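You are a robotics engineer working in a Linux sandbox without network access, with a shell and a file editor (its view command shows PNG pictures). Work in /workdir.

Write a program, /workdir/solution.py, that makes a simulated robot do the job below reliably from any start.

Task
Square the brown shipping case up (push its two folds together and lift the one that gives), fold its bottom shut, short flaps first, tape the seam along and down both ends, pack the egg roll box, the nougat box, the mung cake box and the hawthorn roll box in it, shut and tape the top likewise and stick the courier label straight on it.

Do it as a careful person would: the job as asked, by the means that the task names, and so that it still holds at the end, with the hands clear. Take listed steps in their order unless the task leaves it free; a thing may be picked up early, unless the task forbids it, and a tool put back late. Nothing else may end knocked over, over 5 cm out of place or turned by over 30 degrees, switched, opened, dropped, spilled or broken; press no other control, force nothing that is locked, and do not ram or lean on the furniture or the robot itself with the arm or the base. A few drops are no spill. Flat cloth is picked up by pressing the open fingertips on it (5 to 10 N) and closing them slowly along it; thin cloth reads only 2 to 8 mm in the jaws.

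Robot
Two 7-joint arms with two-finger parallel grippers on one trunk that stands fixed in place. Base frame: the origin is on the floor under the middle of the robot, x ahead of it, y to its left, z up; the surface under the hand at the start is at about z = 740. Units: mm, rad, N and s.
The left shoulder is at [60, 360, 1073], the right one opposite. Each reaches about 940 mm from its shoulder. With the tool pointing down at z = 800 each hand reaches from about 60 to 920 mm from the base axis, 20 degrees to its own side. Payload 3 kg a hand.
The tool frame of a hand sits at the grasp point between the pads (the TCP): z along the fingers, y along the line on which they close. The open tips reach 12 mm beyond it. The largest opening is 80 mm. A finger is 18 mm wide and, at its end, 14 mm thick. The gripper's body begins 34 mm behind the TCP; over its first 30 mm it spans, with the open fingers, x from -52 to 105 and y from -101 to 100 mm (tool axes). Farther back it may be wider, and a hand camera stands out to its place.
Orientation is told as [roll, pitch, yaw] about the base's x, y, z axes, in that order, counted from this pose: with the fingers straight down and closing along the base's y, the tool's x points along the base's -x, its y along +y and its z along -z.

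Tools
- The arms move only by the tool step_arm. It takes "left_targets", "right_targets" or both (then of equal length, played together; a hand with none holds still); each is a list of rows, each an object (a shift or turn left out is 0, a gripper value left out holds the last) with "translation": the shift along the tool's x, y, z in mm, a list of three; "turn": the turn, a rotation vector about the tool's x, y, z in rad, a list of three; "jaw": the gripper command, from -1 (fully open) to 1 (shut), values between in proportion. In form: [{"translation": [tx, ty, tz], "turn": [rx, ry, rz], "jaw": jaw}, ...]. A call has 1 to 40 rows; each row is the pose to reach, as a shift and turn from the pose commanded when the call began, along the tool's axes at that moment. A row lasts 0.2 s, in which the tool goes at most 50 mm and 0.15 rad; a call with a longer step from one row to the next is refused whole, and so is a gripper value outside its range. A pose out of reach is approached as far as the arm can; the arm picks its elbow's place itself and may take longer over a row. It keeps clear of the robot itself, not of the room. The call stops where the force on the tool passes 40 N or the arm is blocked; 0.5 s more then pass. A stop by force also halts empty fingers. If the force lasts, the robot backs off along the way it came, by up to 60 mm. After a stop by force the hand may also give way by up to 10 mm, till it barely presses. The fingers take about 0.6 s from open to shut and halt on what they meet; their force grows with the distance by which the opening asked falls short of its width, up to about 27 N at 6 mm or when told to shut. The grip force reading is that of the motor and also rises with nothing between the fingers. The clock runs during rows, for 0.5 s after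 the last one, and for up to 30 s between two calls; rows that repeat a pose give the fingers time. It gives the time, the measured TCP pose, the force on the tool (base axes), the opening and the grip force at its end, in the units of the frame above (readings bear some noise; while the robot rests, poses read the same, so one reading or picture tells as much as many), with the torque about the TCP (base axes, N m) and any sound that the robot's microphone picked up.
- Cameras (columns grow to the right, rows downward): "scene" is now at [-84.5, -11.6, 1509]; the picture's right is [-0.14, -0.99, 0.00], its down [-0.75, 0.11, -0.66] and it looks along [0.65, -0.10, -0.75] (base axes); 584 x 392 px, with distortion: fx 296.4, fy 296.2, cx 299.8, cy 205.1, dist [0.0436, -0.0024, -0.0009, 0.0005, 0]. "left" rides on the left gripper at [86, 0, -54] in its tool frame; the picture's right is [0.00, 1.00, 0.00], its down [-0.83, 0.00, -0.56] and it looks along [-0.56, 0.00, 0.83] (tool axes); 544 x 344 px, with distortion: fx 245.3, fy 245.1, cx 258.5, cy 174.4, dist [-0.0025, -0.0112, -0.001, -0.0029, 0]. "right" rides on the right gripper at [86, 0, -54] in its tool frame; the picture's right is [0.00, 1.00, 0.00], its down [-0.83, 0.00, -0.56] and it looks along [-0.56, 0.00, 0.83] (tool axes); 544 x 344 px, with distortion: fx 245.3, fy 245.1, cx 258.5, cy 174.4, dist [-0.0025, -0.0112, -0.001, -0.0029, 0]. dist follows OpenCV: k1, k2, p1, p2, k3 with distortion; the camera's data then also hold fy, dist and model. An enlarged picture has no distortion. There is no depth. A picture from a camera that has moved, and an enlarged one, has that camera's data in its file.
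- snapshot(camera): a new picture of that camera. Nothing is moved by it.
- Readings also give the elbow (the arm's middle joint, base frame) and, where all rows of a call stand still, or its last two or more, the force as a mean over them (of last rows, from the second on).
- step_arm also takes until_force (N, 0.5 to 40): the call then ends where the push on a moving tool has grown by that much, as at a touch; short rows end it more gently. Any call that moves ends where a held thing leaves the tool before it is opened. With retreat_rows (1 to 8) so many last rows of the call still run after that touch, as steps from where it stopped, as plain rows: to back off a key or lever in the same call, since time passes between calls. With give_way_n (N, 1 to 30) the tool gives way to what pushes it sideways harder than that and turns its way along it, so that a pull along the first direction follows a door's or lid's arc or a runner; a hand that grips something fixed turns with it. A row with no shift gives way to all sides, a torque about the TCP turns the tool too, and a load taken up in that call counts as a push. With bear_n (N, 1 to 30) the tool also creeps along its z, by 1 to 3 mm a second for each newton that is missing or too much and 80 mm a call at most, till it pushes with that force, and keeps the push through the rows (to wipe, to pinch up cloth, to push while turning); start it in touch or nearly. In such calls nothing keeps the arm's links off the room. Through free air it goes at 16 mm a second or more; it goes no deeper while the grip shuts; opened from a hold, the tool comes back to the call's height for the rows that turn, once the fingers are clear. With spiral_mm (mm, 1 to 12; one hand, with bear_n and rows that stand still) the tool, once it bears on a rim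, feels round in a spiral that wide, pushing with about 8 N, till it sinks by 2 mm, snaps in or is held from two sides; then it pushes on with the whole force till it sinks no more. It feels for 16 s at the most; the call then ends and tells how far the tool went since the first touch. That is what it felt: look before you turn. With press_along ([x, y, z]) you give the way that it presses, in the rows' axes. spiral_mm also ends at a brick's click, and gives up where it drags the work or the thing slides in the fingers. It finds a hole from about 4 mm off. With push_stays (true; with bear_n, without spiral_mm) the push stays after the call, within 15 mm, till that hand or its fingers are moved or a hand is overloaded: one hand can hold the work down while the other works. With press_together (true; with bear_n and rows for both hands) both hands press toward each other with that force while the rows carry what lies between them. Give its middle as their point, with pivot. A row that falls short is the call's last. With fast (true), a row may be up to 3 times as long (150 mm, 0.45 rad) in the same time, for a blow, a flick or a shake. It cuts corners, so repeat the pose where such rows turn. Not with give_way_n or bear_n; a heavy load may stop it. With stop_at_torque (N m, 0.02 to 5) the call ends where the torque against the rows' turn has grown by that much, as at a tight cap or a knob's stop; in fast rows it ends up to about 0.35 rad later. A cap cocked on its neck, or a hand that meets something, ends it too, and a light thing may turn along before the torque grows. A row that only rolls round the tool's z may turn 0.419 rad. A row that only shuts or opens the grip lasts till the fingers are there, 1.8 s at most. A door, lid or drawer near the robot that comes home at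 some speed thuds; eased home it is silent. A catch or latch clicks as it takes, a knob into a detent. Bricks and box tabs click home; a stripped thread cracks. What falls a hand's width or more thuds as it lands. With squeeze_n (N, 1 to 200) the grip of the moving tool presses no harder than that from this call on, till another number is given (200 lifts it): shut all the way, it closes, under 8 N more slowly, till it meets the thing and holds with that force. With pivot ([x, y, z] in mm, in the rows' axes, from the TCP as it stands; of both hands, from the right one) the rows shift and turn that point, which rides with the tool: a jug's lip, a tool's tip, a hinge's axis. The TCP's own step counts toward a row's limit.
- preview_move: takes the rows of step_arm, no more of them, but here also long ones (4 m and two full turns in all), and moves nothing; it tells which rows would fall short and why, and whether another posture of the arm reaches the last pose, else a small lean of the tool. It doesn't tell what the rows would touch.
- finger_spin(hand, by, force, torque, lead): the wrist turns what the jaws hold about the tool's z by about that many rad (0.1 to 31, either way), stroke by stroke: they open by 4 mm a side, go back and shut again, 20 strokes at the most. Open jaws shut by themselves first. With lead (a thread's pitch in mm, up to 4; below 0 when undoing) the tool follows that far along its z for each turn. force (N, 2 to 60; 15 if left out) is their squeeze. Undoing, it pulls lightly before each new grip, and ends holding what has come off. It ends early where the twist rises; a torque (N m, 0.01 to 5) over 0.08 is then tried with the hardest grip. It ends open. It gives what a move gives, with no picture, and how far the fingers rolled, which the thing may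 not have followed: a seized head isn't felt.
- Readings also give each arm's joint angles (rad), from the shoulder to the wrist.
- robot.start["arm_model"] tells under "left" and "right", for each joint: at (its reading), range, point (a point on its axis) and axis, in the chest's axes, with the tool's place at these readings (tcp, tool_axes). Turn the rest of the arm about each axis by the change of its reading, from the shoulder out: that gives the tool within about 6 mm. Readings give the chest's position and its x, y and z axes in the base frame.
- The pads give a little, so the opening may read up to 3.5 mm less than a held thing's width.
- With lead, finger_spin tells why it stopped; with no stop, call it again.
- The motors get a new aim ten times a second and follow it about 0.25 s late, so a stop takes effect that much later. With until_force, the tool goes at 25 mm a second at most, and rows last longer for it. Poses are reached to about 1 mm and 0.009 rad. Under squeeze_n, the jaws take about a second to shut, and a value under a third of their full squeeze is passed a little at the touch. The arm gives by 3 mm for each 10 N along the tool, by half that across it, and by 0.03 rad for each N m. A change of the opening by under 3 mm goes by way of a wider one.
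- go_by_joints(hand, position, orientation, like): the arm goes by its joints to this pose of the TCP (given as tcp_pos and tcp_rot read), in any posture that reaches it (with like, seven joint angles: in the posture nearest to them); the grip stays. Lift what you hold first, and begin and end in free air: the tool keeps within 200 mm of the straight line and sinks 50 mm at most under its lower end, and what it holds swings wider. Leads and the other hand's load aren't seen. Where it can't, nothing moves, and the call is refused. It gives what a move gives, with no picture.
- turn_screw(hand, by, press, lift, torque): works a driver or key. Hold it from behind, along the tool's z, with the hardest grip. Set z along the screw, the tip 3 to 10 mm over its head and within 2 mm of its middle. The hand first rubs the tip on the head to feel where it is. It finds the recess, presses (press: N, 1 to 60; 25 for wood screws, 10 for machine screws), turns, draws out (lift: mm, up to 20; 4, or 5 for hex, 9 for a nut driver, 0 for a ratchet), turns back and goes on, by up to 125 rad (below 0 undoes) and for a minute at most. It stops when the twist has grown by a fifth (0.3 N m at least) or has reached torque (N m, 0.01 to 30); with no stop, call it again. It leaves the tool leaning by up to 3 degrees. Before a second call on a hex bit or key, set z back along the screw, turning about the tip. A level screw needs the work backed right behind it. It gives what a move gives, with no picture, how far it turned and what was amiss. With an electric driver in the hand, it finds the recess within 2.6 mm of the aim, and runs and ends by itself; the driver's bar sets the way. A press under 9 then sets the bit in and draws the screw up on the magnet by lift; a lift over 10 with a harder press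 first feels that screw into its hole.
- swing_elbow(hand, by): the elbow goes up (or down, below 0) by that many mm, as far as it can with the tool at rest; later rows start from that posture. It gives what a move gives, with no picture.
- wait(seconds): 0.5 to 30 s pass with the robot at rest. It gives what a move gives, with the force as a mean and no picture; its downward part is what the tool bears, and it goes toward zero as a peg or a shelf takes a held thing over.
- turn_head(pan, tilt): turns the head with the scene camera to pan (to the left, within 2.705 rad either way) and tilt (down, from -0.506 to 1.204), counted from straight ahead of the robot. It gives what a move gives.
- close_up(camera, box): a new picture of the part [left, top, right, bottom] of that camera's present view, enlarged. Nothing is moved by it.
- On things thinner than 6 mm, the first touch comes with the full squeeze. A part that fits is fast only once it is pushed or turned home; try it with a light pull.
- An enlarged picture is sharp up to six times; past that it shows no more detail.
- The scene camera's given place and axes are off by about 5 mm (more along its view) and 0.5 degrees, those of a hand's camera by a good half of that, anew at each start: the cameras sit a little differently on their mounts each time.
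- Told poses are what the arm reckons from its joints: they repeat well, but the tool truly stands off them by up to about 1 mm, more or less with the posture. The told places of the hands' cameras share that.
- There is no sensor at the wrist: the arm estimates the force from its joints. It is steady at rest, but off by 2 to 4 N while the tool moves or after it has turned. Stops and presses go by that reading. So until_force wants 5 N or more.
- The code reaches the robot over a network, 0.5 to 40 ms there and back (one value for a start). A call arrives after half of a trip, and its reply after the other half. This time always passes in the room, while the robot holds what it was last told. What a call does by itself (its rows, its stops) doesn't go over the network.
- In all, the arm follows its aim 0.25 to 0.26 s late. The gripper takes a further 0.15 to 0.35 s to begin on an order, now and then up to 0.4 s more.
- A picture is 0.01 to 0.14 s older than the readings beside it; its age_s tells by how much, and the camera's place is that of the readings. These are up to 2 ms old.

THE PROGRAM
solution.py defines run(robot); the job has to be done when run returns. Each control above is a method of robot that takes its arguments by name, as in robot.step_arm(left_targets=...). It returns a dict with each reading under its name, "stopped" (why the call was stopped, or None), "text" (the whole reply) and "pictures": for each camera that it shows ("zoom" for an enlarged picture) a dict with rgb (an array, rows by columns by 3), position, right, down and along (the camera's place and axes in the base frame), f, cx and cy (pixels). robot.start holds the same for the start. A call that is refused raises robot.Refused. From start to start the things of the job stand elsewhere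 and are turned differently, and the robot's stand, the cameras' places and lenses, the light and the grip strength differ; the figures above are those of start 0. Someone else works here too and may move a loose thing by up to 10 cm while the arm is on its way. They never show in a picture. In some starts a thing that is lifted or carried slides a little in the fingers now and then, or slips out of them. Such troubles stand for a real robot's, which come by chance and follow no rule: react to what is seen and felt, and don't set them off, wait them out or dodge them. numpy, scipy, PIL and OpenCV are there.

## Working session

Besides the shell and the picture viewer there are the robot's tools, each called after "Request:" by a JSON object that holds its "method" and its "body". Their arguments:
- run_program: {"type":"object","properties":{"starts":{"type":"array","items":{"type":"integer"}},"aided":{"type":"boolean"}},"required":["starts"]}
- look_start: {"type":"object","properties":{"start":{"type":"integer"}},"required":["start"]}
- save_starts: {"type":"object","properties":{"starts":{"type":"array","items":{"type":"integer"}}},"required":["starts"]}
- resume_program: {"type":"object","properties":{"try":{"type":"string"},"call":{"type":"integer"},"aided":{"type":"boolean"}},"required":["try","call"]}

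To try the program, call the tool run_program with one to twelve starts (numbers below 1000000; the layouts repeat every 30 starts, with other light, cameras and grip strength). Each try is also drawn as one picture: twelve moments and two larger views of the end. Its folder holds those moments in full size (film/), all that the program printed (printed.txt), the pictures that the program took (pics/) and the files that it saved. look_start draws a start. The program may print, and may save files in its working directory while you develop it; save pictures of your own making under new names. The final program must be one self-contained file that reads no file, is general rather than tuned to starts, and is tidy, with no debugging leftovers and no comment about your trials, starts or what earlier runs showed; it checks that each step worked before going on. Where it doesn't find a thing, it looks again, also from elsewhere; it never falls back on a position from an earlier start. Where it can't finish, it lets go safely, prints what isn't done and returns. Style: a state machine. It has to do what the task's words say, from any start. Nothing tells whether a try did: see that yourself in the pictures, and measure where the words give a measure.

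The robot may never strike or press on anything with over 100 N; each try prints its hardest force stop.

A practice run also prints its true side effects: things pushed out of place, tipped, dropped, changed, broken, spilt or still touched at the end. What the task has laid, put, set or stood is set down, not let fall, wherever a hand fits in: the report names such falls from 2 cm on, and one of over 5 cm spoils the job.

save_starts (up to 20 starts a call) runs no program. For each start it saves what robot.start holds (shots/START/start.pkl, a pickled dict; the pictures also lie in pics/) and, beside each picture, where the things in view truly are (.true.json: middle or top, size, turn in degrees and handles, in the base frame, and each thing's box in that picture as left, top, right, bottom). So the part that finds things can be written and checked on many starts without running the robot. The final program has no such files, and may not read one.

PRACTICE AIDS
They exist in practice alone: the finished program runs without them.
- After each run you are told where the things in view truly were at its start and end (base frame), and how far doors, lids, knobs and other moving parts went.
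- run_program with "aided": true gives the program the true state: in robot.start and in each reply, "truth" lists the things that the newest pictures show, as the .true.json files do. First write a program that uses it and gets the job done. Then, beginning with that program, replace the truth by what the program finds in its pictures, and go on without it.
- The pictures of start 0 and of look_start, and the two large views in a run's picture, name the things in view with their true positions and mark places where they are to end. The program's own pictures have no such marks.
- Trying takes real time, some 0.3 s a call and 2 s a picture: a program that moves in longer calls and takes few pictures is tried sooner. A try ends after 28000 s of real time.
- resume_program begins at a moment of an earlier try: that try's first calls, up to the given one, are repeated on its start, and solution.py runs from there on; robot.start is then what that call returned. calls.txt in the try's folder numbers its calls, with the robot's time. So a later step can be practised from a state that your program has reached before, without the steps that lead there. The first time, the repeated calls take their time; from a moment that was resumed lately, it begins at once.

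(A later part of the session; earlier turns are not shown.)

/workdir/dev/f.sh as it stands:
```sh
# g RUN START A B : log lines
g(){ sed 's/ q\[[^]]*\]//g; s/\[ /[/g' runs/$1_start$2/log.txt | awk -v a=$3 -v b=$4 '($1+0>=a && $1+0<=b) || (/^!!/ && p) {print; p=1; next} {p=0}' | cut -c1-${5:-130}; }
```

Request:
{"method": "run_program", "body": {"starts": [0,4,7,8,9,15,18,19,31,42], "aided": true}}

```text
start 0: the program ran to its end; ended at 986 s after 471 calls; force stops 0; side effects: none; picture: runs/075_start0/film.png
truly, at the start (base frame, mm): brown shipping case middle [445.0, -214.0, 742.0], turned -74.0 degrees; egg roll box middle [613.0, 237.0, 767.0], turned -82.0 degrees; brown shipping case inside top [402.0, -226.0, 818.0], turned -74.0 degrees; nougat box middle [530.0, 229.0, 763.0], turned -87.0 degrees; mung cake box middle [624.0, 119.0, 765.0], turned -88.0 degrees; hawthorn roll box middle [541.0, 111.0, 766.0], turned -83.0 degrees; courier label middle [695.0, -169.0, 815.0], turned -65.0 degrees; brown shipping case back wall middle [485.0, -358.0, 751.0], turned to 178.0 degrees (shut 90.0, open 0.0); brown shipping case back top flap middle [571.0, -334.0, 751.0], turned to 0.0 degrees (shut 90.0, open 0.0); brown shipping case back bottom flap middle [399.0, -382.0, 751.0], turned to 0.0 degrees (shut 90.0, open 0.0); green order tray middle [577.0, 174.0, 746.0], turned -175.0 degrees; brown shipping case front top flap middle [530.0, -190.0, 742.0], turned to 0.0 degrees (shut 90.0, open 0.0); brown shipping case left wall middle [435.0, -180.0, 748.0], turned to 2.0 degrees (shut 90.0, open 0.0); brown shipping case front bottom flap middle [359.0, -237.0, 742.0], turned to 0.0 degrees (shut 90.0, open 0.0);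 brown shipping case left top flap middle [517.0, -157.0, 748.0], turned to 0.0 degrees (shut 90.0, open 0.0); brown shipping case left bottom flap middle [354.0, -202.0, 748.0], turned to 0.0 degrees (shut 90.0, open 0.0)
truly, at the end (base frame, mm): brown shipping case middle [455.0, -147.0, 792.0], turned -90.0 degrees; courier label middle [416.0, -146.0, 845.0], turned 0.0 degrees; red tape gun middle [476.0, -617.0, 769.0], turned -20.0 degrees; brown shipping case right top flap middle [376.0, -224.0, 839.0], turned to 89.8 degrees (shut 90.0, open 0.0); brown shipping case right wall middle [377.0, -262.0, 792.0], turned to 87.5 degrees (shut 90.0, open 0.0); green order tray middle [577.0, 174.0, 746.0], turned -175.0 degrees; brown shipping case front top flap middle [417.0, -147.0, 843.0], turned to 90.1 degrees (shut 90.0, open 0.0); brown shipping case back top flap middle [339.0, -153.0, 843.0], turned to 90.0 degrees (shut 90.0, open 0.0); shipping case leaflet middle [805.0, -502.0, 873.0], turned -89.0 degrees; brown shipping case back wall middle [301.0, -153.0, 792.0], turned to 92.5 degrees (shut 90.0, open 0.0)
truly, parts that move: brown shipping case back wall turns from 90 (shut) to 0 (open) degrees: 178 at the start, 45.5 to 178 on the way, 92.5 at the end; brown shipping case back top flap turns from 90 (shut) to 0 (open) degrees: 0 at the start, -88 to 90.3 on the way, 90 at the end; brown shipping case back bottom flap turns from 90 (shut) to 0 (open) degrees: 0 at the start, -63.7 to 90.4 on the way, 90 at the end; brown shipping case front top flap turns from 90 (shut) to 0 (open) degrees: 0 at the start, -87.2 to 90.4 on the way, 90.1 at the end; brown shipping case left wall turns from 90 (shut) to 0 (open) degrees: 2 at the start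, 2 to 134.5 on the way, 87.5 at the end; brown shipping case front bottom flap turns from 90 (shut) to 0 (open) degrees: 0 at the start, -62.8 to 90.3 on the way, 90 at the end; brown shipping case left top flap turns from 90 (shut) to 0 (open) degrees: 0 at the start, -60.5 to 106.1 on the way, 89.7 at the end; brown shipping case left bottom flap turns from 90 (shut) to 0 (open) degrees: 0 at the start, 0 to 117.2 on the way, 89.7 at the end

start 4: the program ran to its end; ended at 954 s after 458 calls; force stops 0; side effects: none; picture: runs/075_start4/film.png
truly, at the start (base frame, mm): brown shipping case middle [447.0, -212.0, 742.0], turned -90.0 degrees; egg roll box middle [327.0, 180.0, 767.0], turned 8.0 degrees; brown shipping case inside top [402.0, -212.0, 818.0], turned -90.0 degrees; nougat box middle [335.0, 97.0, 763.0], turned 3.0 degrees; mung cake box middle [445.0, 191.0, 765.0], turned 2.0 degrees; hawthorn roll box middle [452.0, 107.0, 766.0], turned 7.0 degrees; courier label middle [635.0, -163.0, 815.0], turned -96.0 degrees; brown shipping case back wall middle [446.0, -362.0, 751.0], turned to 178.0 degrees (shut 90.0, open 0.0); brown shipping case back bottom flap middle [357.0, -362.0, 751.0], turned to 0.0 degrees (shut 90.0, open 0.0); brown shipping case back top flap middle [535.0, -362.0, 751.0], turned to 0.0 degrees (shut 90.0, open 0.0); brown shipping case left wall middle [447.0, -177.0, 748.0], turned to 2.0 degrees (shut 90.0, open 0.0); brown shipping case front bottom flap middle [358.0, -212.0, 742.0], turned to 0.0 degrees (shut 90.0, open 0.0); brown shipping case front top flap middle [535.0, -213.0, 742.0], turned to 0.0 degrees (shut 90.0, open 0.0); brown shipping case left bottom flap middle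 [362.0, -177.0, 748.0], turned to 0.0 degrees (shut 90.0, open 0.0); brown shipping case left top flap middle [532.0, -177.0, 748.0], turned to 0.0 degrees (shut 90.0, open 0.0); red tape gun middle [429.0, -558.0, 769.0], turned 3.0 degrees
truly, at the end (base frame, mm): brown shipping case middle [454.0, -154.0, 792.0], turned -92.0 degrees; courier label middle [417.0, -153.0, 845.0], turned -2.0 degrees; red tape gun middle [423.0, -556.0, 769.0], turned 3.0 degrees; brown shipping case right top flap middle [373.0, -228.0, 839.0], turned to 89.7 degrees (shut 90.0, open 0.0); brown shipping case right wall middle [373.0, -266.0, 792.0], turned to 87.5 degrees (shut 90.0, open 0.0); green order tray middle [390.0, 144.0, 746.0], turned -85.0 degrees; brown shipping case front top flap middle [416.0, -153.0, 843.0], turned to 90.0 degrees (shut 90.0, open 0.0); brown shipping case back top flap middle [339.0, -156.0, 843.0], turned to 89.9 degrees (shut 90.0, open 0.0); brown shipping case back wall middle [300.0, -154.0, 792.0], turned to 92.5 degrees (shut 90.0, open 0.0); shipping case leaflet middle [821.0, -494.0, 873.0], turned -87.0 degrees; brown shipping case left top flap middle [382.0, -81.0, 839.0], turned to 89.7 degrees (shut 90.0, open 0.0)
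truly, parts that move: brown shipping case back wall turns from 90 (shut) to 0 (open) degrees: 178 at the start, 45.4 to 178 on the way, 92.5 at the end; brown shipping case back bottom flap turns from 90 (shut) to 0 (open) degrees: 0 at the start, -64.4 to 90.4 on the way, 90 at the end; brown shipping case back top flap turns from 90 (shut) to 0 (open) degrees: 0 at the start, -87.3 to 90.1 on the way, 89.9 at the end; brown shipping case left wall turns from 90 (shut) to 0 (open) degrees: 2 at the start, 2 to 134.6 on the way, 87.5 at the end; brown shipping case front bottom flap turns from 90 (shut) to 0 (open) degrees: 0 at the start, -62.6 to 90.3 on the way, 90 at the end; brown shipping case front top flap turns from 90 (shut) to 0 (open) degrees: 0 at the start, -88.4 to 90.4 on the way, 90 at the end; brown shipping case left bottom flap turns from 90 (shut) to 0 (open) degrees: 0 at the start, 0 to 117.1 on the way, 89.7 at the end; brown shipping case left top flap turns from 90 (shut) to 0 (open) degrees: 0 at the start, -66.7 to 104.4 on the way, 89.7 at the end

start 7: the program ran to its end; ended at 1173 s after 561 calls; force stops 0; side effects: none; picture: runs/075_start7/film.png
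truly, at the start (base frame, mm): brown shipping case middle [496.0, -237.0, 742.0], turned -54.0 degrees; egg roll box middle [513.0, 72.0, 767.0], turned 149.0 degrees; brown shipping case inside top [460.0, -263.0, 818.0], turned -54.0 degrees; nougat box middle [560.0, 141.0, 763.0], turned 144.0 degrees; mung cake box middle [415.0, 138.0, 765.0], turned 143.0 degrees; hawthorn roll box middle [462.0, 207.0, 766.0], turned 148.0 degrees; courier label middle [689.0, -215.0, 815.0], turned -82.0 degrees; green order tray middle [488.0, 140.0, 746.0], turned 56.0 degrees; brown shipping case back bottom flap middle [511.0, -411.0, 751.0], turned to 0.0 degrees (shut 90.0, open 0.0); brown shipping case back wall middle [584.0, -359.0, 751.0], turned to 178.0 degrees (shut 90.0, open 0.0); red tape gun middle [508.0, -590.0, 769.0], turned -1.0 degrees; brown shipping case back top flap middle [656.0, -307.0, 751.0], turned to 0.0 degrees (shut 90.0, open 0.0); brown shipping case front bottom flap middle [424.0, -289.0, 742.0], turned to 0.0 degrees (shut 90.0, open 0.0); brown shipping case left bottom flap middle [407.0, -258.0, 748.0], turned to 0.0 degrees (shut 90.0, open 0.0); brown shipping case left top flap middle [545.0, -159.0, 748.0], turned to 0.0 degrees (shut 90.0, open 0.0); brown shipping case left wall middle [476.0, -209.0, 748.0], turned to 2.0 degrees (shut 90.0, open 0.0)
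truly, at the end (base frame, mm): brown shipping case middle [455.0, -147.0, 792.0], turned -91.0 degrees; courier label middle [416.0, -152.0, 845.0], turned -1.0 degrees; red tape gun middle [511.0, -587.0, 769.0], turned -1.0 degrees; brown shipping case right top flap middle [376.0, -223.0, 839.0], turned to 89.8 degrees (shut 90.0, open 0.0); brown shipping case right wall middle [377.0, -261.0, 792.0], turned to 87.5 degrees (shut 90.0, open 0.0); green order tray middle [488.0, 140.0, 746.0], turned 56.0 degrees; brown shipping case front top flap middle [417.0, -147.0, 843.0], turned to 90.1 degrees (shut 90.0, open 0.0); brown shipping case back top flap middle [340.0, -152.0, 843.0], turned to 89.9 degrees (shut 90.0, open 0.0); brown shipping case back wall middle [302.0, -152.0, 792.0], turned to 92.5 degrees (shut 90.0, open 0.0)
truly, parts that move: brown shipping case back bottom flap turns from 90 (shut) to 0 (open) degrees: 0 at the start, -63 to 90.4 on the way, 90 at the end; brown shipping case back wall turns from 90 (shut) to 0 (open) degrees: 178 at the start, 45.6 to 178 on the way, 92.5 at the end; brown shipping case back top flap turns from 90 (shut) to 0 (open) degrees: 0 at the start, -86.9 to 90.2 on the way, 89.9 at the end; brown shipping case front bottom flap turns from 90 (shut) to 0 (open) degrees: 0 at the start, -63.3 to 90.1 on the way, 90 at the end; brown shipping case left bottom flap turns from 90 (shut) to 0 (open) degrees: 0 at the start, 0 to 115.4 on the way, 89.7 at the end; brown shipping case left top flap turns from 90 (shut) to 0 (open) degrees: 0 at the start, -123.4 to 105.8 on the way, 89.7 at the end; brown shipping case left wall turns from 90 (shut) to 0 (open) degrees: 2 at the start, 2 to 134.4 on the way,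 87.5 at the end; brown shipping case front top flap turns from 90 (shut) to 0 (open) degrees: 0 at the start, -86.7 to 90.4 on the way, 90.1 at the end
Setback while packing the boxes: the egg roll box does not go in.
Setback while packing the boxes: the egg roll box does not go in.

start 8: the program ran to its end; ended at 1254 s after 615 calls; force stops 0; side effects: none; picture: runs/075_start8/film.png
truly, at the start (base frame, mm): brown shipping case middle [519.0, -22.0, 742.0], turned -129.0 degrees; egg roll box middle [610.0, 275.0, 767.0], turned 59.0 degrees; brown shipping case inside top [484.0, 6.0, 818.0], turned -129.0 degrees; nougat box middle [679.0, 228.0, 763.0], turned 54.0 degrees; mung cake box middle [676.0, 373.0, 765.0], turned 53.0 degrees; hawthorn roll box middle [746.0, 325.0, 766.0], turned 58.0 degrees; courier label middle [763.0, -17.0, 815.0], turned -62.0 degrees; brown shipping case back top flap middle [495.0, -195.0, 751.0], turned to 0.0 degrees (shut 90.0, open 0.0); brown shipping case back wall middle [425.0, -139.0, 751.0], turned to 178.0 degrees (shut 90.0, open 0.0); brown shipping case front top flap middle [588.0, -78.0, 742.0], turned to 0.0 degrees (shut 90.0, open 0.0); brown shipping case left top flap middle [607.0, -48.0, 748.0], turned to 0.0 degrees (shut 90.0, open 0.0); brown shipping case left wall middle [540.0, 5.0, 748.0], turned to 2.0 degrees (shut 90.0, open 0.0); brown shipping case back bottom flap middle [356.0, -84.0, 751.0], turned to 0.0 degrees (shut 90.0, open 0.0); red tape gun middle [552.0, -407.0, 769.0], turned -26.0 degrees; brown shipping case front bottom flap middle [449.0, 33.0, 742.0], turned to 0.0 degrees (shut 90.0, open 0.0); brown shipping case left bottom flap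 middle [474.0, 58.0, 748.0], turned to 0.0 degrees (shut 90.0, open 0.0)
truly, at the end (base frame, mm): brown shipping case middle [455.0, -147.0, 792.0], turned -90.0 degrees; courier label middle [414.0, -153.0, 845.0], turned 0.0 degrees; red tape gun middle [557.0, -411.0, 769.0], turned -26.0 degrees; brown shipping case right top flap middle [376.0, -223.0, 839.0], turned to 89.8 degrees (shut 90.0, open 0.0); brown shipping case right wall middle [377.0, -261.0, 792.0], turned to 87.8 degrees (shut 90.0, open 0.0); brown shipping case front top flap middle [416.0, -147.0, 843.0], turned to 90.1 degrees (shut 90.0, open 0.0); brown shipping case back top flap middle [339.0, -152.0, 843.0], turned to 90.0 degrees (shut 90.0, open 0.0); green order tray middle [678.0, 300.0, 746.0], turned -34.0 degrees; brown shipping case back wall middle [301.0, -152.0, 792.0], turned to 92.2 degrees (shut 90.0, open 0.0)
truly, parts that move: brown shipping case back top flap turns from 90 (shut) to 0 (open) degrees: 0 at the start, -87.4 to 90.3 on the way, 90 at the end; brown shipping case back wall turns from 90 (shut) to 0 (open) degrees: 178 at the start, 45.5 to 178 on the way, 92.2 at the end; brown shipping case front top flap turns from 90 (shut) to 0 (open) degrees: 0 at the start, -87.1 to 90.4 on the way, 90.1 at the end; brown shipping case left top flap turns from 90 (shut) to 0 (open) degrees: 0 at the start, -61.7 to 105.6 on the way, 89.8 at the end; brown shipping case left wall turns from 90 (shut) to 0 (open) degrees: 2 at the start, 2 to 134.5 on the way, 87.8 at the end; brown shipping case back bottom flap turns from 90 (shut) to 0 (open) degrees: 0 at the start, -63.4 to 90.4 on the way, 90 at the end; brown shipping case front bottom flap turns from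 90 (shut) to 0 (open) degrees: 0 at the start, -63.8 to 90.3 on the way, 90 at the end; brown shipping case left bottom flap turns from 90 (shut) to 0 (open) degrees: 0 at the start, 0 to 118.8 on the way, 89.7 at the end
Setback while taping the bottom: a move was cut short (stopped in row 8 (right hand): the held thing left the tool; the commanded pose is now the measured one).
Setback while taping the top: a move was cut short (stopped in row 10 (right hand): the held thing left the tool; the commanded pose is now the measured one).

start 9: the program ran to its end; ended at 1003 s after 474 calls; force stops 0; side effects: none; picture: runs/075_start9/film.png
truly, at the start (base frame, mm): brown shipping case middle [579.0, -88.0, 742.0], turned -106.0 degrees; egg roll box middle [605.0, 164.0, 767.0], turned 88.0 degrees; brown shipping case inside top [536.0, -76.0, 818.0], turned -106.0 degrees; nougat box middle [688.0, 157.0, 763.0], turned 83.0 degrees; mung cake box middle [615.0, 282.0, 765.0], turned 82.0 degrees; hawthorn roll box middle [698.0, 275.0, 766.0], turned 87.0 degrees; courier label middle [824.0, -34.0, 815.0], turned -109.0 degrees; brown shipping case back top flap middle [623.0, -257.0, 751.0], turned to 0.0 degrees (shut 90.0, open 0.0); brown shipping case back wall middle [537.0, -232.0, 751.0], turned to 178.0 degrees (shut 90.0, open 0.0); brown shipping case back bottom flap middle [452.0, -208.0, 751.0], turned to 0.0 degrees (shut 90.0, open 0.0); brown shipping case front top flap middle [664.0, -113.0, 742.0], turned to 0.0 degrees (shut 90.0, open 0.0); green order tray middle [651.0, 220.0, 746.0], turned -5.0 degrees; red tape gun middle [605.0, -522.0, 769.0], turned -1.0 degrees; brown shipping case left top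 flap middle [670.0, -78.0, 748.0], turned to 0.0 degrees (shut 90.0, open 0.0); brown shipping case left wall middle [589.0, -55.0, 748.0], turned to 2.0 degrees (shut 90.0, open 0.0); brown shipping case front bottom flap middle [494.0, -64.0, 742.0], turned to 0.0 degrees (shut 90.0, open 0.0)
truly, at the end (base frame, mm): brown shipping case middle [456.0, -147.0, 792.0], turned -91.0 degrees; courier label middle [419.0, -145.0, 845.0], turned 0.0 degrees; brown shipping case right top flap middle [377.0, -223.0, 839.0], turned to 89.8 degrees (shut 90.0, open 0.0); brown shipping case right wall middle [378.0, -261.0, 792.0], turned to 87.5 degrees (shut 90.0, open 0.0); red tape gun middle [604.0, -522.0, 769.0], turned -1.0 degrees; brown shipping case front top flap middle [418.0, -147.0, 843.0], turned to 90.1 degrees (shut 90.0, open 0.0); brown shipping case back top flap middle [341.0, -152.0, 843.0], turned to 90.0 degrees (shut 90.0, open 0.0); green order tray middle [651.0, 220.0, 746.0], turned -5.0 degrees; brown shipping case back wall middle [303.0, -152.0, 792.0], turned to 92.5 degrees (shut 90.0, open 0.0)
truly, parts that move: brown shipping case back top flap turns from 90 (shut) to 0 (open) degrees: 0 at the start, -88.1 to 90.3 on the way, 90 at the end; brown shipping case back wall turns from 90 (shut) to 0 (open) degrees: 178 at the start, 45.7 to 178 on the way, 92.5 at the end; brown shipping case back bottom flap turns from 90 (shut) to 0 (open) degrees: 0 at the start, -63.3 to 90.4 on the way, 90 at the end; brown shipping case front top flap turns from 90 (shut) to 0 (open) degrees: 0 at the start, -87.3 to 90.4 on the way, 90.1 at the end; brown shipping case left top flap turns from 90 (shut) to 0 (open) degrees: 0 at the start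, -63.4 to 107 on the way, 89.7 at the end; brown shipping case left wall turns from 90 (shut) to 0 (open) degrees: 2 at the start, 2 to 134.3 on the way, 87.5 at the end; brown shipping case front bottom flap turns from 90 (shut) to 0 (open) degrees: 0 at the start, -63.2 to 90.3 on the way, 90 at the end; brown shipping case right bottom flap turns from 90 (shut) to 0 (open) degrees: -0 at the start, -0 to 116.6 on the way, 89.7 at the end

start 15: the program ran to its end; ended at 1277 s after 636 calls; force stops 0; side effects: none; picture: runs/075_start15/film.png
truly, at the start (base frame, mm): brown shipping case middle [456.0, -35.0, 742.0], turned -85.0 degrees; egg roll box middle [571.0, 351.0, 767.0], turned -60.0 degrees; brown shipping case inside top [411.0, -39.0, 818.0], turned -85.0 degrees; nougat box middle [496.0, 313.0, 763.0], turned -65.0 degrees; mung cake box middle [624.0, 245.0, 765.0], turned -66.0 degrees; hawthorn roll box middle [549.0, 207.0, 766.0], turned -61.0 degrees; courier label middle [672.0, 4.0, 815.0], turned -101.0 degrees; brown shipping case back top flap middle [558.0, -176.0, 751.0], turned to 0.0 degrees (shut 90.0, open 0.0); brown shipping case back wall middle [470.0, -184.0, 751.0], turned to 178.0 degrees (shut 90.0, open 0.0); green order tray middle [560.0, 279.0, 746.0], turned -153.0 degrees; brown shipping case back bottom flap middle [381.0, -193.0, 751.0], turned to 0.0 degrees (shut 90.0, open 0.0); brown shipping case front top flap middle [544.0, -27.0, 742.0], turned to 0.0 degrees (shut 90.0, open 0.0); brown shipping case left top flap middle [537.0, 8.0, 748.0], turned to 0.0 degrees (shut 90.0, open 0.0); brown shipping case left wall middle [452.0, 0.0, 748.0], turned to 2.0 degrees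 (shut 90.0, open 0.0); brown shipping case front bottom flap middle [367.0, -43.0, 742.0], turned to 0.0 degrees (shut 90.0, open 0.0); shipping case leaflet middle [796.0, -310.0, 873.0], turned -91.0 degrees
truly, at the end (base frame, mm): brown shipping case middle [454.0, -147.0, 792.0], turned -90.0 degrees; courier label middle [415.0, -147.0, 845.0], turned 0.0 degrees; red tape gun middle [482.0, -481.0, 769.0], turned -18.0 degrees; brown shipping case right top flap middle [376.0, -224.0, 839.0], turned to 89.7 degrees (shut 90.0, open 0.0); green order tray middle [560.0, 279.0, 746.0], turned -153.0 degrees; brown shipping case right wall middle [378.0, -262.0, 792.0], turned to 87.6 degrees (shut 90.0, open 0.0); brown shipping case front top flap middle [416.0, -147.0, 843.0], turned to 90.1 degrees (shut 90.0, open 0.0); brown shipping case back top flap middle [339.0, -154.0, 843.0], turned to 90.0 degrees (shut 90.0, open 0.0); brown shipping case back wall middle [301.0, -154.0, 792.0], turned to 92.4 degrees (shut 90.0, open 0.0)
truly, parts that move: brown shipping case back top flap turns from 90 (shut) to 0 (open) degrees: 0 at the start, -87.9 to 90.3 on the way, 90 at the end; brown shipping case back wall turns from 90 (shut) to 0 (open) degrees: 178 at the start, 45.6 to 178 on the way, 92.4 at the end; brown shipping case back bottom flap turns from 90 (shut) to 0 (open) degrees: 0 at the start, -63.6 to 90.4 on the way, 90 at the end; brown shipping case front top flap turns from 90 (shut) to 0 (open) degrees: 0 at the start, -87.1 to 90.4 on the way, 90.1 at the end; brown shipping case left top flap turns from 90 (shut) to 0 (open) degrees: 0 at the start, -59.1 to 105.5 on the way, 89.7 at the end; brown shipping case left wall turns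 from 90 (shut) to 0 (open) degrees: 2 at the start, 2 to 134.4 on the way, 87.6 at the end; brown shipping case front bottom flap turns from 90 (shut) to 0 (open) degrees: 0 at the start, -63.9 to 90.3 on the way, 90 at the end; brown shipping case right bottom flap turns from 90 (shut) to 0 (open) degrees: -0 at the start, -0 to 117 on the way, 89.7 at the end
Setback while taping the bottom: a move was cut short (stopped in row 8 (right hand): the held thing left the tool; the commanded pose is now the measured one).
Setback while taping the top: the tape did not take.
Setback while putting the tape gun back: a move was cut short (stopped in row 8 (right hand): the held thing left the tool; the commanded pose is now the measured one).

start 18: the program ran to its end; ended at 602 s after 275 calls; force stops 0; side effects: none; picture: runs/075_start18/film.png
truly, at the start (base frame, mm): brown shipping case middle [609.0, -204.0, 742.0], turned -84.0 degrees; egg roll box middle [659.0, 253.0, 767.0], turned -35.0 degrees; brown shipping case inside top [565.0, -208.0, 818.0], turned -84.0 degrees; nougat box middle [608.0, 187.0, 763.0], turned -40.0 degrees; mung cake box middle [752.0, 180.0, 765.0], turned -41.0 degrees; hawthorn roll box middle [701.0, 114.0, 766.0], turned -36.0 degrees; courier label middle [824.0, -168.0, 815.0], turned -60.0 degrees; green order tray middle [680.0, 183.0, 746.0], turned -128.0 degrees; brown shipping case back bottom flap middle [536.0, -362.0, 751.0], turned to 0.0 degrees (shut 90.0, open 0.0); brown shipping case front bottom flap middle [521.0, -212.0, 742.0], turned to 0.0 degrees (shut 90.0, open 0.0); brown shipping case left bottom flap middle [521.0, -177.0, 748.0], turned to 0.0 degrees (shut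 90.0, open 0.0); brown shipping case back wall middle [624.0, -353.0, 751.0], turned to 178.0 degrees (shut 90.0, open 0.0); brown shipping case left wall middle [606.0, -169.0, 748.0], turned to 2.0 degrees (shut 90.0, open 0.0); brown shipping case back top flap middle [712.0, -344.0, 751.0], turned to 0.0 degrees (shut 90.0, open 0.0); brown shipping case front top flap middle [698.0, -195.0, 742.0], turned to 0.0 degrees (shut 90.0, open 0.0); brown shipping case left top flap middle [690.0, -160.0, 748.0], turned to 0.0 degrees (shut 90.0, open 0.0)
truly, at the end (base frame, mm): brown shipping case middle [391.0, -177.0, 866.0], turned -132.0 degrees; egg roll box middle [659.0, 253.0, 767.0], turned -35.0 degrees; brown shipping case inside top [448.0, -228.0, 911.0], turned -132.0 degrees; nougat box middle [608.0, 187.0, 763.0], turned -40.0 degrees; mung cake box middle [752.0, 180.0, 765.0], turned -41.0 degrees; hawthorn roll box middle [701.0, 114.0, 766.0], turned -36.0 degrees; courier label middle [824.0, -168.0, 815.0], turned -60.0 degrees; brown shipping case right bottom flap middle [399.0, -283.0, 915.0], turned to 86.9 degrees (shut 90.0, open 0.0); brown shipping case back bottom flap middle [484.0, -260.0, 942.0], turned to 49.5 degrees (shut 90.0, open 0.0); brown shipping case right wall middle [374.0, -312.0, 866.0], turned to 89.9 degrees (shut 90.0, open 0.0); brown shipping case back wall middle [505.0, -279.0, 866.0], turned to 90.1 degrees (shut 90.0, open 0.0); brown shipping case front bottom flap middle [412.0, -196.0, 942.0], turned to 49.5 degrees (shut 90.0, open 0.0); brown shipping case right top flap middle [374.0, -311.0, 782.0], turned to 1.4 degrees (shut 90.0, open 0.0); brown shipping case left bottom flap middle [497.0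, -173.0, 915.0], turned to 86.9 degrees (shut 90.0, open 0.0); brown shipping case back top flap middle [505.0, -279.0, 778.0], turned to 1.1 degrees (shut 90.0, open 0.0); red tape gun middle [621.0, -605.0, 769.0], turned -22.0 degrees
truly, parts that move: brown shipping case back bottom flap turns from 90 (shut) to 0 (open) degrees: 0 at the start, -63.5 to 90.4 on the way, 49.5 at the end; brown shipping case front bottom flap turns from 90 (shut) to 0 (open) degrees: 0 at the start, -63.1 to 90.2 on the way, 49.5 at the end; brown shipping case left bottom flap turns from 90 (shut) to 0 (open) degrees: 0 at the start, 0 to 116.2 on the way, 86.9 at the end; brown shipping case back wall turns from 90 (shut) to 0 (open) degrees: 178 at the start, 45.7 to 178 on the way, 90.1 at the end; brown shipping case left wall turns from 90 (shut) to 0 (open) degrees: 2 at the start, 2 to 134.3 on the way, 89.9 at the end; brown shipping case back top flap turns from 90 (shut) to 0 (open) degrees: 0 at the start, -0.1 to 3.4 on the way, 1.1 at the end; brown shipping case front top flap turns from 90 (shut) to 0 (open) degrees: 0 at the start, -0.1 to 1.2 on the way, 0.3 at the end; brown shipping case left top flap turns from 90 (shut) to 0 (open) degrees: 0 at the start, 0 to 0 on the way, 0 at the end
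Setback while taping the bottom: the right elbow does not go out.
Setback while taping the bottom: the tape did not take.
Setback while folding the bottom shut: a move was cut short (out of reach).
Setback while folding the bottom shut: a move was cut short (out of reach).
Setback while folding the bottom shut: a move was cut short (out of reach).
Setback while folding the bottom shut: a move was cut short (out of reach).
Not done: folding the bottom shut, taping the bottom, turning the case upright, opening the top, packing the boxes, folding the top shut, taping the top, sticking the label on.

start 19: the program ran to its end; ended at 1013 s after 490 calls; force stops 2, the hardest at 40 N; side effects: none; picture: runs/075_start19/film.png
truly, at the start (base frame, mm): brown shipping case middle [437.0, -72.0, 742.0], turned -100.0 degrees; egg roll box middle [535.0, 216.0, 767.0], turned 5.0 degrees; brown shipping case inside top [393.0, -64.0, 818.0], turned -100.0 degrees; nougat box middle [539.0, 132.0, 763.0], turned 0.0 degrees; mung cake box middle [653.0, 220.0, 765.0], turned -1.0 degrees; hawthorn roll box middle [656.0, 136.0, 766.0], turned 4.0 degrees; courier label middle [670.0, 0.0, 815.0], turned -93.0 degrees; brown shipping case back top flap middle [498.0, -235.0, 751.0], turned to 0.0 degrees (shut 90.0, open 0.0); brown shipping case front top flap middle [524.0, -88.0, 742.0], turned to 0.0 degrees (shut 90.0, open 0.0); brown shipping case left top flap middle [526.0, -52.0, 748.0], turned to 0.0 degrees (shut 90.0, open 0.0); brown shipping case back wall middle [411.0, -220.0, 751.0], turned to 178.0 degrees (shut 90.0, open 0.0); brown shipping case left wall middle [443.0, -38.0, 748.0], turned to 2.0 degrees (shut 90.0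, open 0.0); green order tray middle [596.0, 176.0, 746.0], turned -88.0 degrees; label feeder middle [708.0, -2.0, 777.0], turned -93.0 degrees; shipping case leaflet middle [808.0, -313.0, 873.0], turned -86.0 degrees; red tape gun middle [513.0, -404.0, 769.0], turned -22.0 degrees
truly, at the end (base frame, mm): brown shipping case middle [454.0, -149.0, 792.0], turned -91.0 degrees; courier label middle [414.0, -148.0, 845.0], turned -1.0 degrees; red tape gun middle [514.0, -403.0, 769.0], turned -21.0 degrees; brown shipping case right top flap middle [375.0, -225.0, 839.0], turned to 89.7 degrees (shut 90.0, open 0.0); brown shipping case right wall middle [376.0, -263.0, 792.0], turned to 87.5 degrees (shut 90.0, open 0.0); green order tray middle [596.0, 176.0, 746.0], turned -88.0 degrees; brown shipping case front top flap middle [416.0, -149.0, 843.0], turned to 89.9 degrees (shut 90.0, open 0.0); brown shipping case back top flap middle [339.0, -154.0, 843.0], turned to 89.8 degrees (shut 90.0, open 0.0); brown shipping case back wall middle [301.0, -154.0, 792.0], turned to 92.5 degrees (shut 90.0, open 0.0)
truly, parts that move: brown shipping case back top flap turns from 90 (shut) to 0 (open) degrees: 0 at the start, -87.5 to 90.1 on the way, 89.8 at the end; brown shipping case front top flap turns from 90 (shut) to 0 (open) degrees: 0 at the start, -86.9 to 90.4 on the way, 89.9 at the end; brown shipping case left top flap turns from 90 (shut) to 0 (open) degrees: 0 at the start, -56.1 to 106 on the way, 89.7 at the end; brown shipping case back wall turns from 90 (shut) to 0 (open) degrees: 178 at the start, 45.8 to 178 on the way, 92.5 at the end; brown shipping case left wall turns from 90 (shut) to 0 (open) degrees: 2 at the start, 2 to 134.2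 on the way, 87.5 at the end; brown shipping case back bottom flap turns from 90 (shut) to 0 (open) degrees: 0 at the start, -63.1 to 90.4 on the way, 90 at the end; brown shipping case right top flap turns from 90 (shut) to 0 (open) degrees: -0 at the start, -66.8 to 104.5 on the way, 89.7 at the end; brown shipping case right wall turns from 90 (shut) to 0 (open) degrees: 2 at the start, 2 to 90.9 on the way, 87.5 at the end

start 31: the program ran to its end; ended at 1010 s after 482 calls; force stops 0; side effects: none; picture: runs/075_start31/film.png
truly, at the start (base frame, mm): egg roll box middle [569.0, 226.0, 767.0], turned -87.0 degrees; brown shipping case inside top [446.0, -159.0, 818.0], turned -67.0 degrees; nougat box middle [485.0, 226.0, 763.0], turned -92.0 degrees; mung cake box middle [569.0, 108.0, 765.0], turned -93.0 degrees; hawthorn roll box middle [485.0, 108.0, 766.0], turned -88.0 degrees; courier label middle [725.0, -110.0, 815.0], turned -82.0 degrees; brown shipping case back top flap middle [628.0, -244.0, 751.0], turned to 0.0 degrees (shut 90.0, open 0.0); brown shipping case back wall middle [546.0, -279.0, 751.0], turned to 178.0 degrees (shut 90.0, open 0.0); label feeder middle [763.0, -104.0, 777.0], turned -82.0 degrees; brown shipping case front top flap middle [568.0, -106.0, 742.0], turned to 0.0 degrees (shut 90.0, open 0.0); brown shipping case back bottom flap middle [465.0, -314.0, 751.0], turned to 0.0 degrees (shut 90.0, open 0.0); brown shipping case left top flap middle [551.0, -75.0, 748.0], turned to 0.0 degrees (shut 90.0, open 0.0); shipping case leaflet middle [869.0, -399.0, 873.0], turned -89.0 degrees; red tape gun middle [534.0, -469.0, 769.0], turned -11.0 degrees; brown shipping case left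 wall middle [473.0, -109.0, 748.0], turned to 2.0 degrees (shut 90.0, open 0.0); brown shipping case front bottom flap middle [405.0, -177.0, 742.0], turned to 0.0 degrees (shut 90.0, open 0.0)
truly, at the end (base frame, mm): brown shipping case middle [455.0, -148.0, 792.0], turned -91.0 degrees; courier label middle [415.0, -147.0, 845.0], turned 0.0 degrees; red tape gun middle [539.0, -466.0, 769.0], turned -11.0 degrees; brown shipping case right top flap middle [376.0, -224.0, 839.0], turned to 89.7 degrees (shut 90.0, open 0.0); brown shipping case right wall middle [377.0, -262.0, 792.0], turned to 87.5 degrees (shut 90.0, open 0.0); green order tray middle [527.0, 167.0, 746.0], turned -180.0 degrees; brown shipping case front top flap middle [416.0, -147.0, 843.0], turned to 90.0 degrees (shut 90.0, open 0.0); brown shipping case back top flap middle [339.0, -153.0, 843.0], turned to 89.9 degrees (shut 90.0, open 0.0); brown shipping case back wall middle [301.0, -153.0, 792.0], turned to 92.5 degrees (shut 90.0, open 0.0)
truly, parts that move: brown shipping case back top flap turns from 90 (shut) to 0 (open) degrees: 0 at the start, -87.9 to 90.3 on the way, 89.9 at the end; brown shipping case back wall turns from 90 (shut) to 0 (open) degrees: 178 at the start, 45.7 to 178 on the way, 92.5 at the end; brown shipping case front top flap turns from 90 (shut) to 0 (open) degrees: 0 at the start, -87 to 90.4 on the way, 90 at the end; brown shipping case back bottom flap turns from 90 (shut) to 0 (open) degrees: 0 at the start, -63.4 to 90.4 on the way, 90 at the end; brown shipping case left top flap turns from 90 (shut) to 0 (open) degrees: 0 at the start, -54.9 to 106.2 on the way, 89.7 at the end; brown shipping case left wall turns from 90 (shut) to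 0 (open) degrees: 2 at the start, 2 to 134.3 on the way, 87.5 at the end; brown shipping case front bottom flap turns from 90 (shut) to 0 (open) degrees: 0 at the start, -63.1 to 90.3 on the way, 90 at the end; brown shipping case left bottom flap turns from 90 (shut) to 0 (open) degrees: 0 at the start, 0 to 118.1 on the way, 89.7 at the end

start 42: the program ran to its end; ended at 972 s after 467 calls; force stops 0; side effects: none; picture: runs/075_start42/film.png
truly, at the start (base frame, mm): egg roll box middle [466.0, 271.0, 767.0], turned -29.0 degrees; brown shipping case inside top [457.0, -143.0, 818.0], turned -92.0 degrees; nougat box middle [421.0, 200.0, 763.0], turned -34.0 degrees; mung cake box middle [566.0, 209.0, 765.0], turned -35.0 degrees; hawthorn roll box middle [522.0, 138.0, 766.0], turned -30.0 degrees; courier label middle [763.0, -51.0, 815.0], turned -93.0 degrees; brown shipping case back top flap middle [587.0, -296.0, 751.0], turned to 0.0 degrees (shut 90.0, open 0.0); brown shipping case back wall middle [498.0, -294.0, 751.0], turned to 178.0 degrees (shut 90.0, open 0.0); green order tray middle [494.0, 205.0, 746.0], turned -122.0 degrees; brown shipping case front top flap middle [591.0, -146.0, 742.0], turned to 0.0 degrees (shut 90.0, open 0.0); brown shipping case left top flap middle [588.0, -111.0, 748.0], turned to 0.0 degrees (shut 90.0, open 0.0); brown shipping case left wall middle [503.0, -109.0, 748.0], turned to 2.0 degrees (shut 90.0, open 0.0); brown shipping case back bottom flap middle [409.0, -291.0, 751.0], turned to 0.0 degrees (shut 90.0, open 0.0); red tape gun middle [509.0, -470.0, 769.0], turned -4.0 degrees; shipping case leaflet middle [867.0, -355.0, 873.0], turned -95.0 degrees; brown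 shipping case front bottom flap middle [413.0, -141.0, 742.0], turned to 0.0 degrees (shut 90.0, open 0.0)
truly, at the end (base frame, mm): brown shipping case middle [456.0, -147.0, 792.0], turned -90.0 degrees; courier label middle [417.0, -147.0, 845.0], turned 0.0 degrees; red tape gun middle [514.0, -471.0, 769.0], turned -4.0 degrees; brown shipping case right top flap middle [377.0, -224.0, 839.0], turned to 89.7 degrees (shut 90.0, open 0.0); green order tray middle [494.0, 205.0, 746.0], turned -122.0 degrees; brown shipping case right wall middle [378.0, -262.0, 792.0], turned to 87.5 degrees (shut 90.0, open 0.0); brown shipping case front top flap middle [417.0, -147.0, 843.0], turned to 89.9 degrees (shut 90.0, open 0.0); brown shipping case back top flap middle [340.0, -153.0, 843.0], turned to 89.7 degrees (shut 90.0, open 0.0); brown shipping case back wall middle [302.0, -153.0, 792.0], turned to 92.5 degrees (shut 90.0, open 0.0); brown shipping case front bottom flap middle [417.0, -147.0, 742.0], turned to 90.0 degrees (shut 90.0, open 0.0)
truly, parts that move: brown shipping case back top flap turns from 90 (shut) to 0 (open) degrees: 0 at the start, -86.5 to 90 on the way, 89.7 at the end; brown shipping case back wall turns from 90 (shut) to 0 (open) degrees: 178 at the start, 45.6 to 178 on the way, 92.5 at the end; brown shipping case front top flap turns from 90 (shut) to 0 (open) degrees: 0 at the start, -86.9 to 90.4 on the way, 89.9 at the end; brown shipping case left top flap turns from 90 (shut) to 0 (open) degrees: 0 at the start, -64.1 to 104.2 on the way, 89.7 at the end; brown shipping case left wall turns from 90 (shut) to 0 (open) degrees: 2 at the start, 2 to 134.4 on the way, 87.5 at the end; brown shipping case back bottom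 flap turns from 90 (shut) to 0 (open) degrees: 0 at the start, -63.8 to 90.4 on the way, 90 at the end; brown shipping case front bottom flap turns from 90 (shut) to 0 (open) degrees: 0 at the start, -63.3 to 90.2 on the way, 90 at the end; brown shipping case right bottom flap turns from 90 (shut) to 0 (open) degrees: -0 at the start, -0 to 116.2 on the way, 89.7 at the end
```

```bash
cd /workdir
. dev/f.sh; grep -nE "^==|^!!|STOP|REACH" runs/075_start18/log.txt | cut -c1-200 | head -30; grep -B8 -A3 "elbow does not" runs/075_start18/log.txt | cut -c1-170
```

```text
1:== begin from call 0 t 0.0
6:== clear_gun from call 4 t 5.1
32:== lay_out from call 27 t 30.8
37:31 slide R[ 622.9 -274.5 764.6] F[-1. 0. 1.] g79.8 q[-0.1 0.6 0.2 2.1 -0.2 0.4 0.2]  STOP stopped in row 10 (right hand): the force on the tool changed by as much as was asked; the commanded pose n
56:== square from call 51 t 70.0
78:== stand from call 71 t 133.8
91:== shut_bottom from call 82 t 162.4
121:== tape_bottom from call 110 t 246.0
139:!! Setback while taping the bottom: the right elbow does not go out.
155:== clear_gun from call 140 t 296.8
159:== shut_bottom from call 141 t 296.8
188:== tape_bottom from call 168 t 375.7
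227:!! Setback while taping the bottom: the tape did not take.
249:== clear_gun from call 223 t 473.5
252:== shut_bottom from call 224 t 473.5
254:226 reach_ends L[ 587.1 -73.1 1065.8] F[ 1. -0. -4.] g29.6 q[0.2 1.2 0.7 0.5 0.5 2.1 2. ] R[ 453.5 -468.8 989.8] F[-1. -2. -1.] g29.6 q[-0.6 0. -0.2 2.5 1.1 1.5 1.3]  REACH left hand out of reach,
255:!! Setback while folding the bottom shut: a move was cut short (out of reach).
261:== shut_bottom from call 231 t 500.8
263:233 reach_ends L[ 587.7 -73. 1066.4] F[ 1. -0. -4.] g30.4 q[0.3 1.2 0.6 0.5 0.5 2.1 2. ] R[ 453.6 -468.8 989.9] F[-2. -1. 0.] g30.0 q[-0.6 0. -0.2 2.5 1.1 1.5 1.3]  REACH left hand out of reach, a
264:!! Setback while folding the bottom shut: a move was cut short (out of reach).
270:== shut_bottom from call 238 t 525.9
272:240 reach_ends L[ 587.9 -71.8 1065.1] F[ 0. -1. -5.] g30.4 q[0.3 1.2 0.6 0.5 0.5 2.1 2. ] R[ 454.3 -469. 990.1] F[-2. -3. -0.] g29.6 q[-0.6 0. -0.2 2.5 1.1 1.5 1.3]  REACH left hand out of reach, 
273:!! Setback while folding the bottom shut: a move was cut short (out of reach).
279:== shut_bottom from call 245 t 550.5
281:247 reach_ends L[ 588.1 -72.5 1065.6] F[-0. -0. -4.] g30.0 q[0.3 1.2 0.6 0.4 0.5 2.1 2. ] R[ 454.3 -469.1 989.9] F[-2. -1. -1.] g30.0 q[-0.6 0. -0.1 2.5 1.1 1.5 1.3]  REACH left hand out of reach,
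282:!! Setback while folding the bottom shut: a move was cut short (out of reach).
288:!! Not done: folding the bottom shut, taping the bottom, turning the case upright, opening the top, packing the boxes, folding the top shut, taping the top, sticking the label on.
289:== return_gun from call 252 t 576.8
315:== end at call 274 t 600.7 {'shut_bottom': 6}
120 SEE handle  [-1.7 -8.1] trueNone [] {'name': 'red tape gun', 'centre': [500.0, -627.0, 769.0], 'size': [307.0, 125.0, 58.0], 'yaw': -12.0, 'tilt': 0, 'foot_top_z': [7
121 pick_gun R[ 465.1 -636.8 788.5] F[ 0. 0. -3.] g22.0 q[-0.5 0.4 -0.1 2.4 0.1 0.3 -0.5] 
122 MOVED red tape gun [500.0, -627.0, 769.0] -12.0 -> [500.0, -626.0, 788.0] -12.0 tilt 0
122 SEE handle  [-1.7 -7.9] trueNone [] {'name': 'red tape gun', 'centre': [500.0, -626.0, 788.0], 'size': [307.0, 125.0, 58.0], 'yaw': -12.0, 'tilt': 0, 'foot_top_z': [7
123 tape R[ 464.1 -637.5 1019.2] F[-0. 0. -5.] g22.0 q[-0.5 -0.1 -0.1 2.3 -0. 0.9 -0.4] 
124 tape R[ 649.7 -300.2 1079.9] F[-1. -0. -3.] g22.0 q[-0.1 0.1 0.2 1.9 -0. 1.1 0.6] 
125 tape R[ 649.2 -300.4 1080. ] F[-0. 0. -5.] g22.0 q[-1. 0.3 1.2 1.9 -0.3 1.2 0.8] 
126 tape R[ 649.3 -300.3 1079.9] F[-0. 0. -4.] g22.0 q[-1. 0.3 1.2 1.9 -0.3 1.2 0.8] 
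!! Setback while taping the bottom: the right elbow does not go out.
127 put_gun R[ 649.3 -300.3 1079.9] F[-0. 0. -4.] g22.0 q[-1. 0.3 1.2 1.9 -0.3 1.2 0.8] 
128 put_gun R[ 464.3 -637.4 1080.2] F[ 1. 0. -3.] g22.0 q[-1.4 -0.2 0.7 2.2 0.2 1.1 -0.5] 
129 MOVED red tape gun [500.0, -626.0, 788.0] -12.0 -> [499.0, -627.0, 1078.0] -12.0 tilt 2
```

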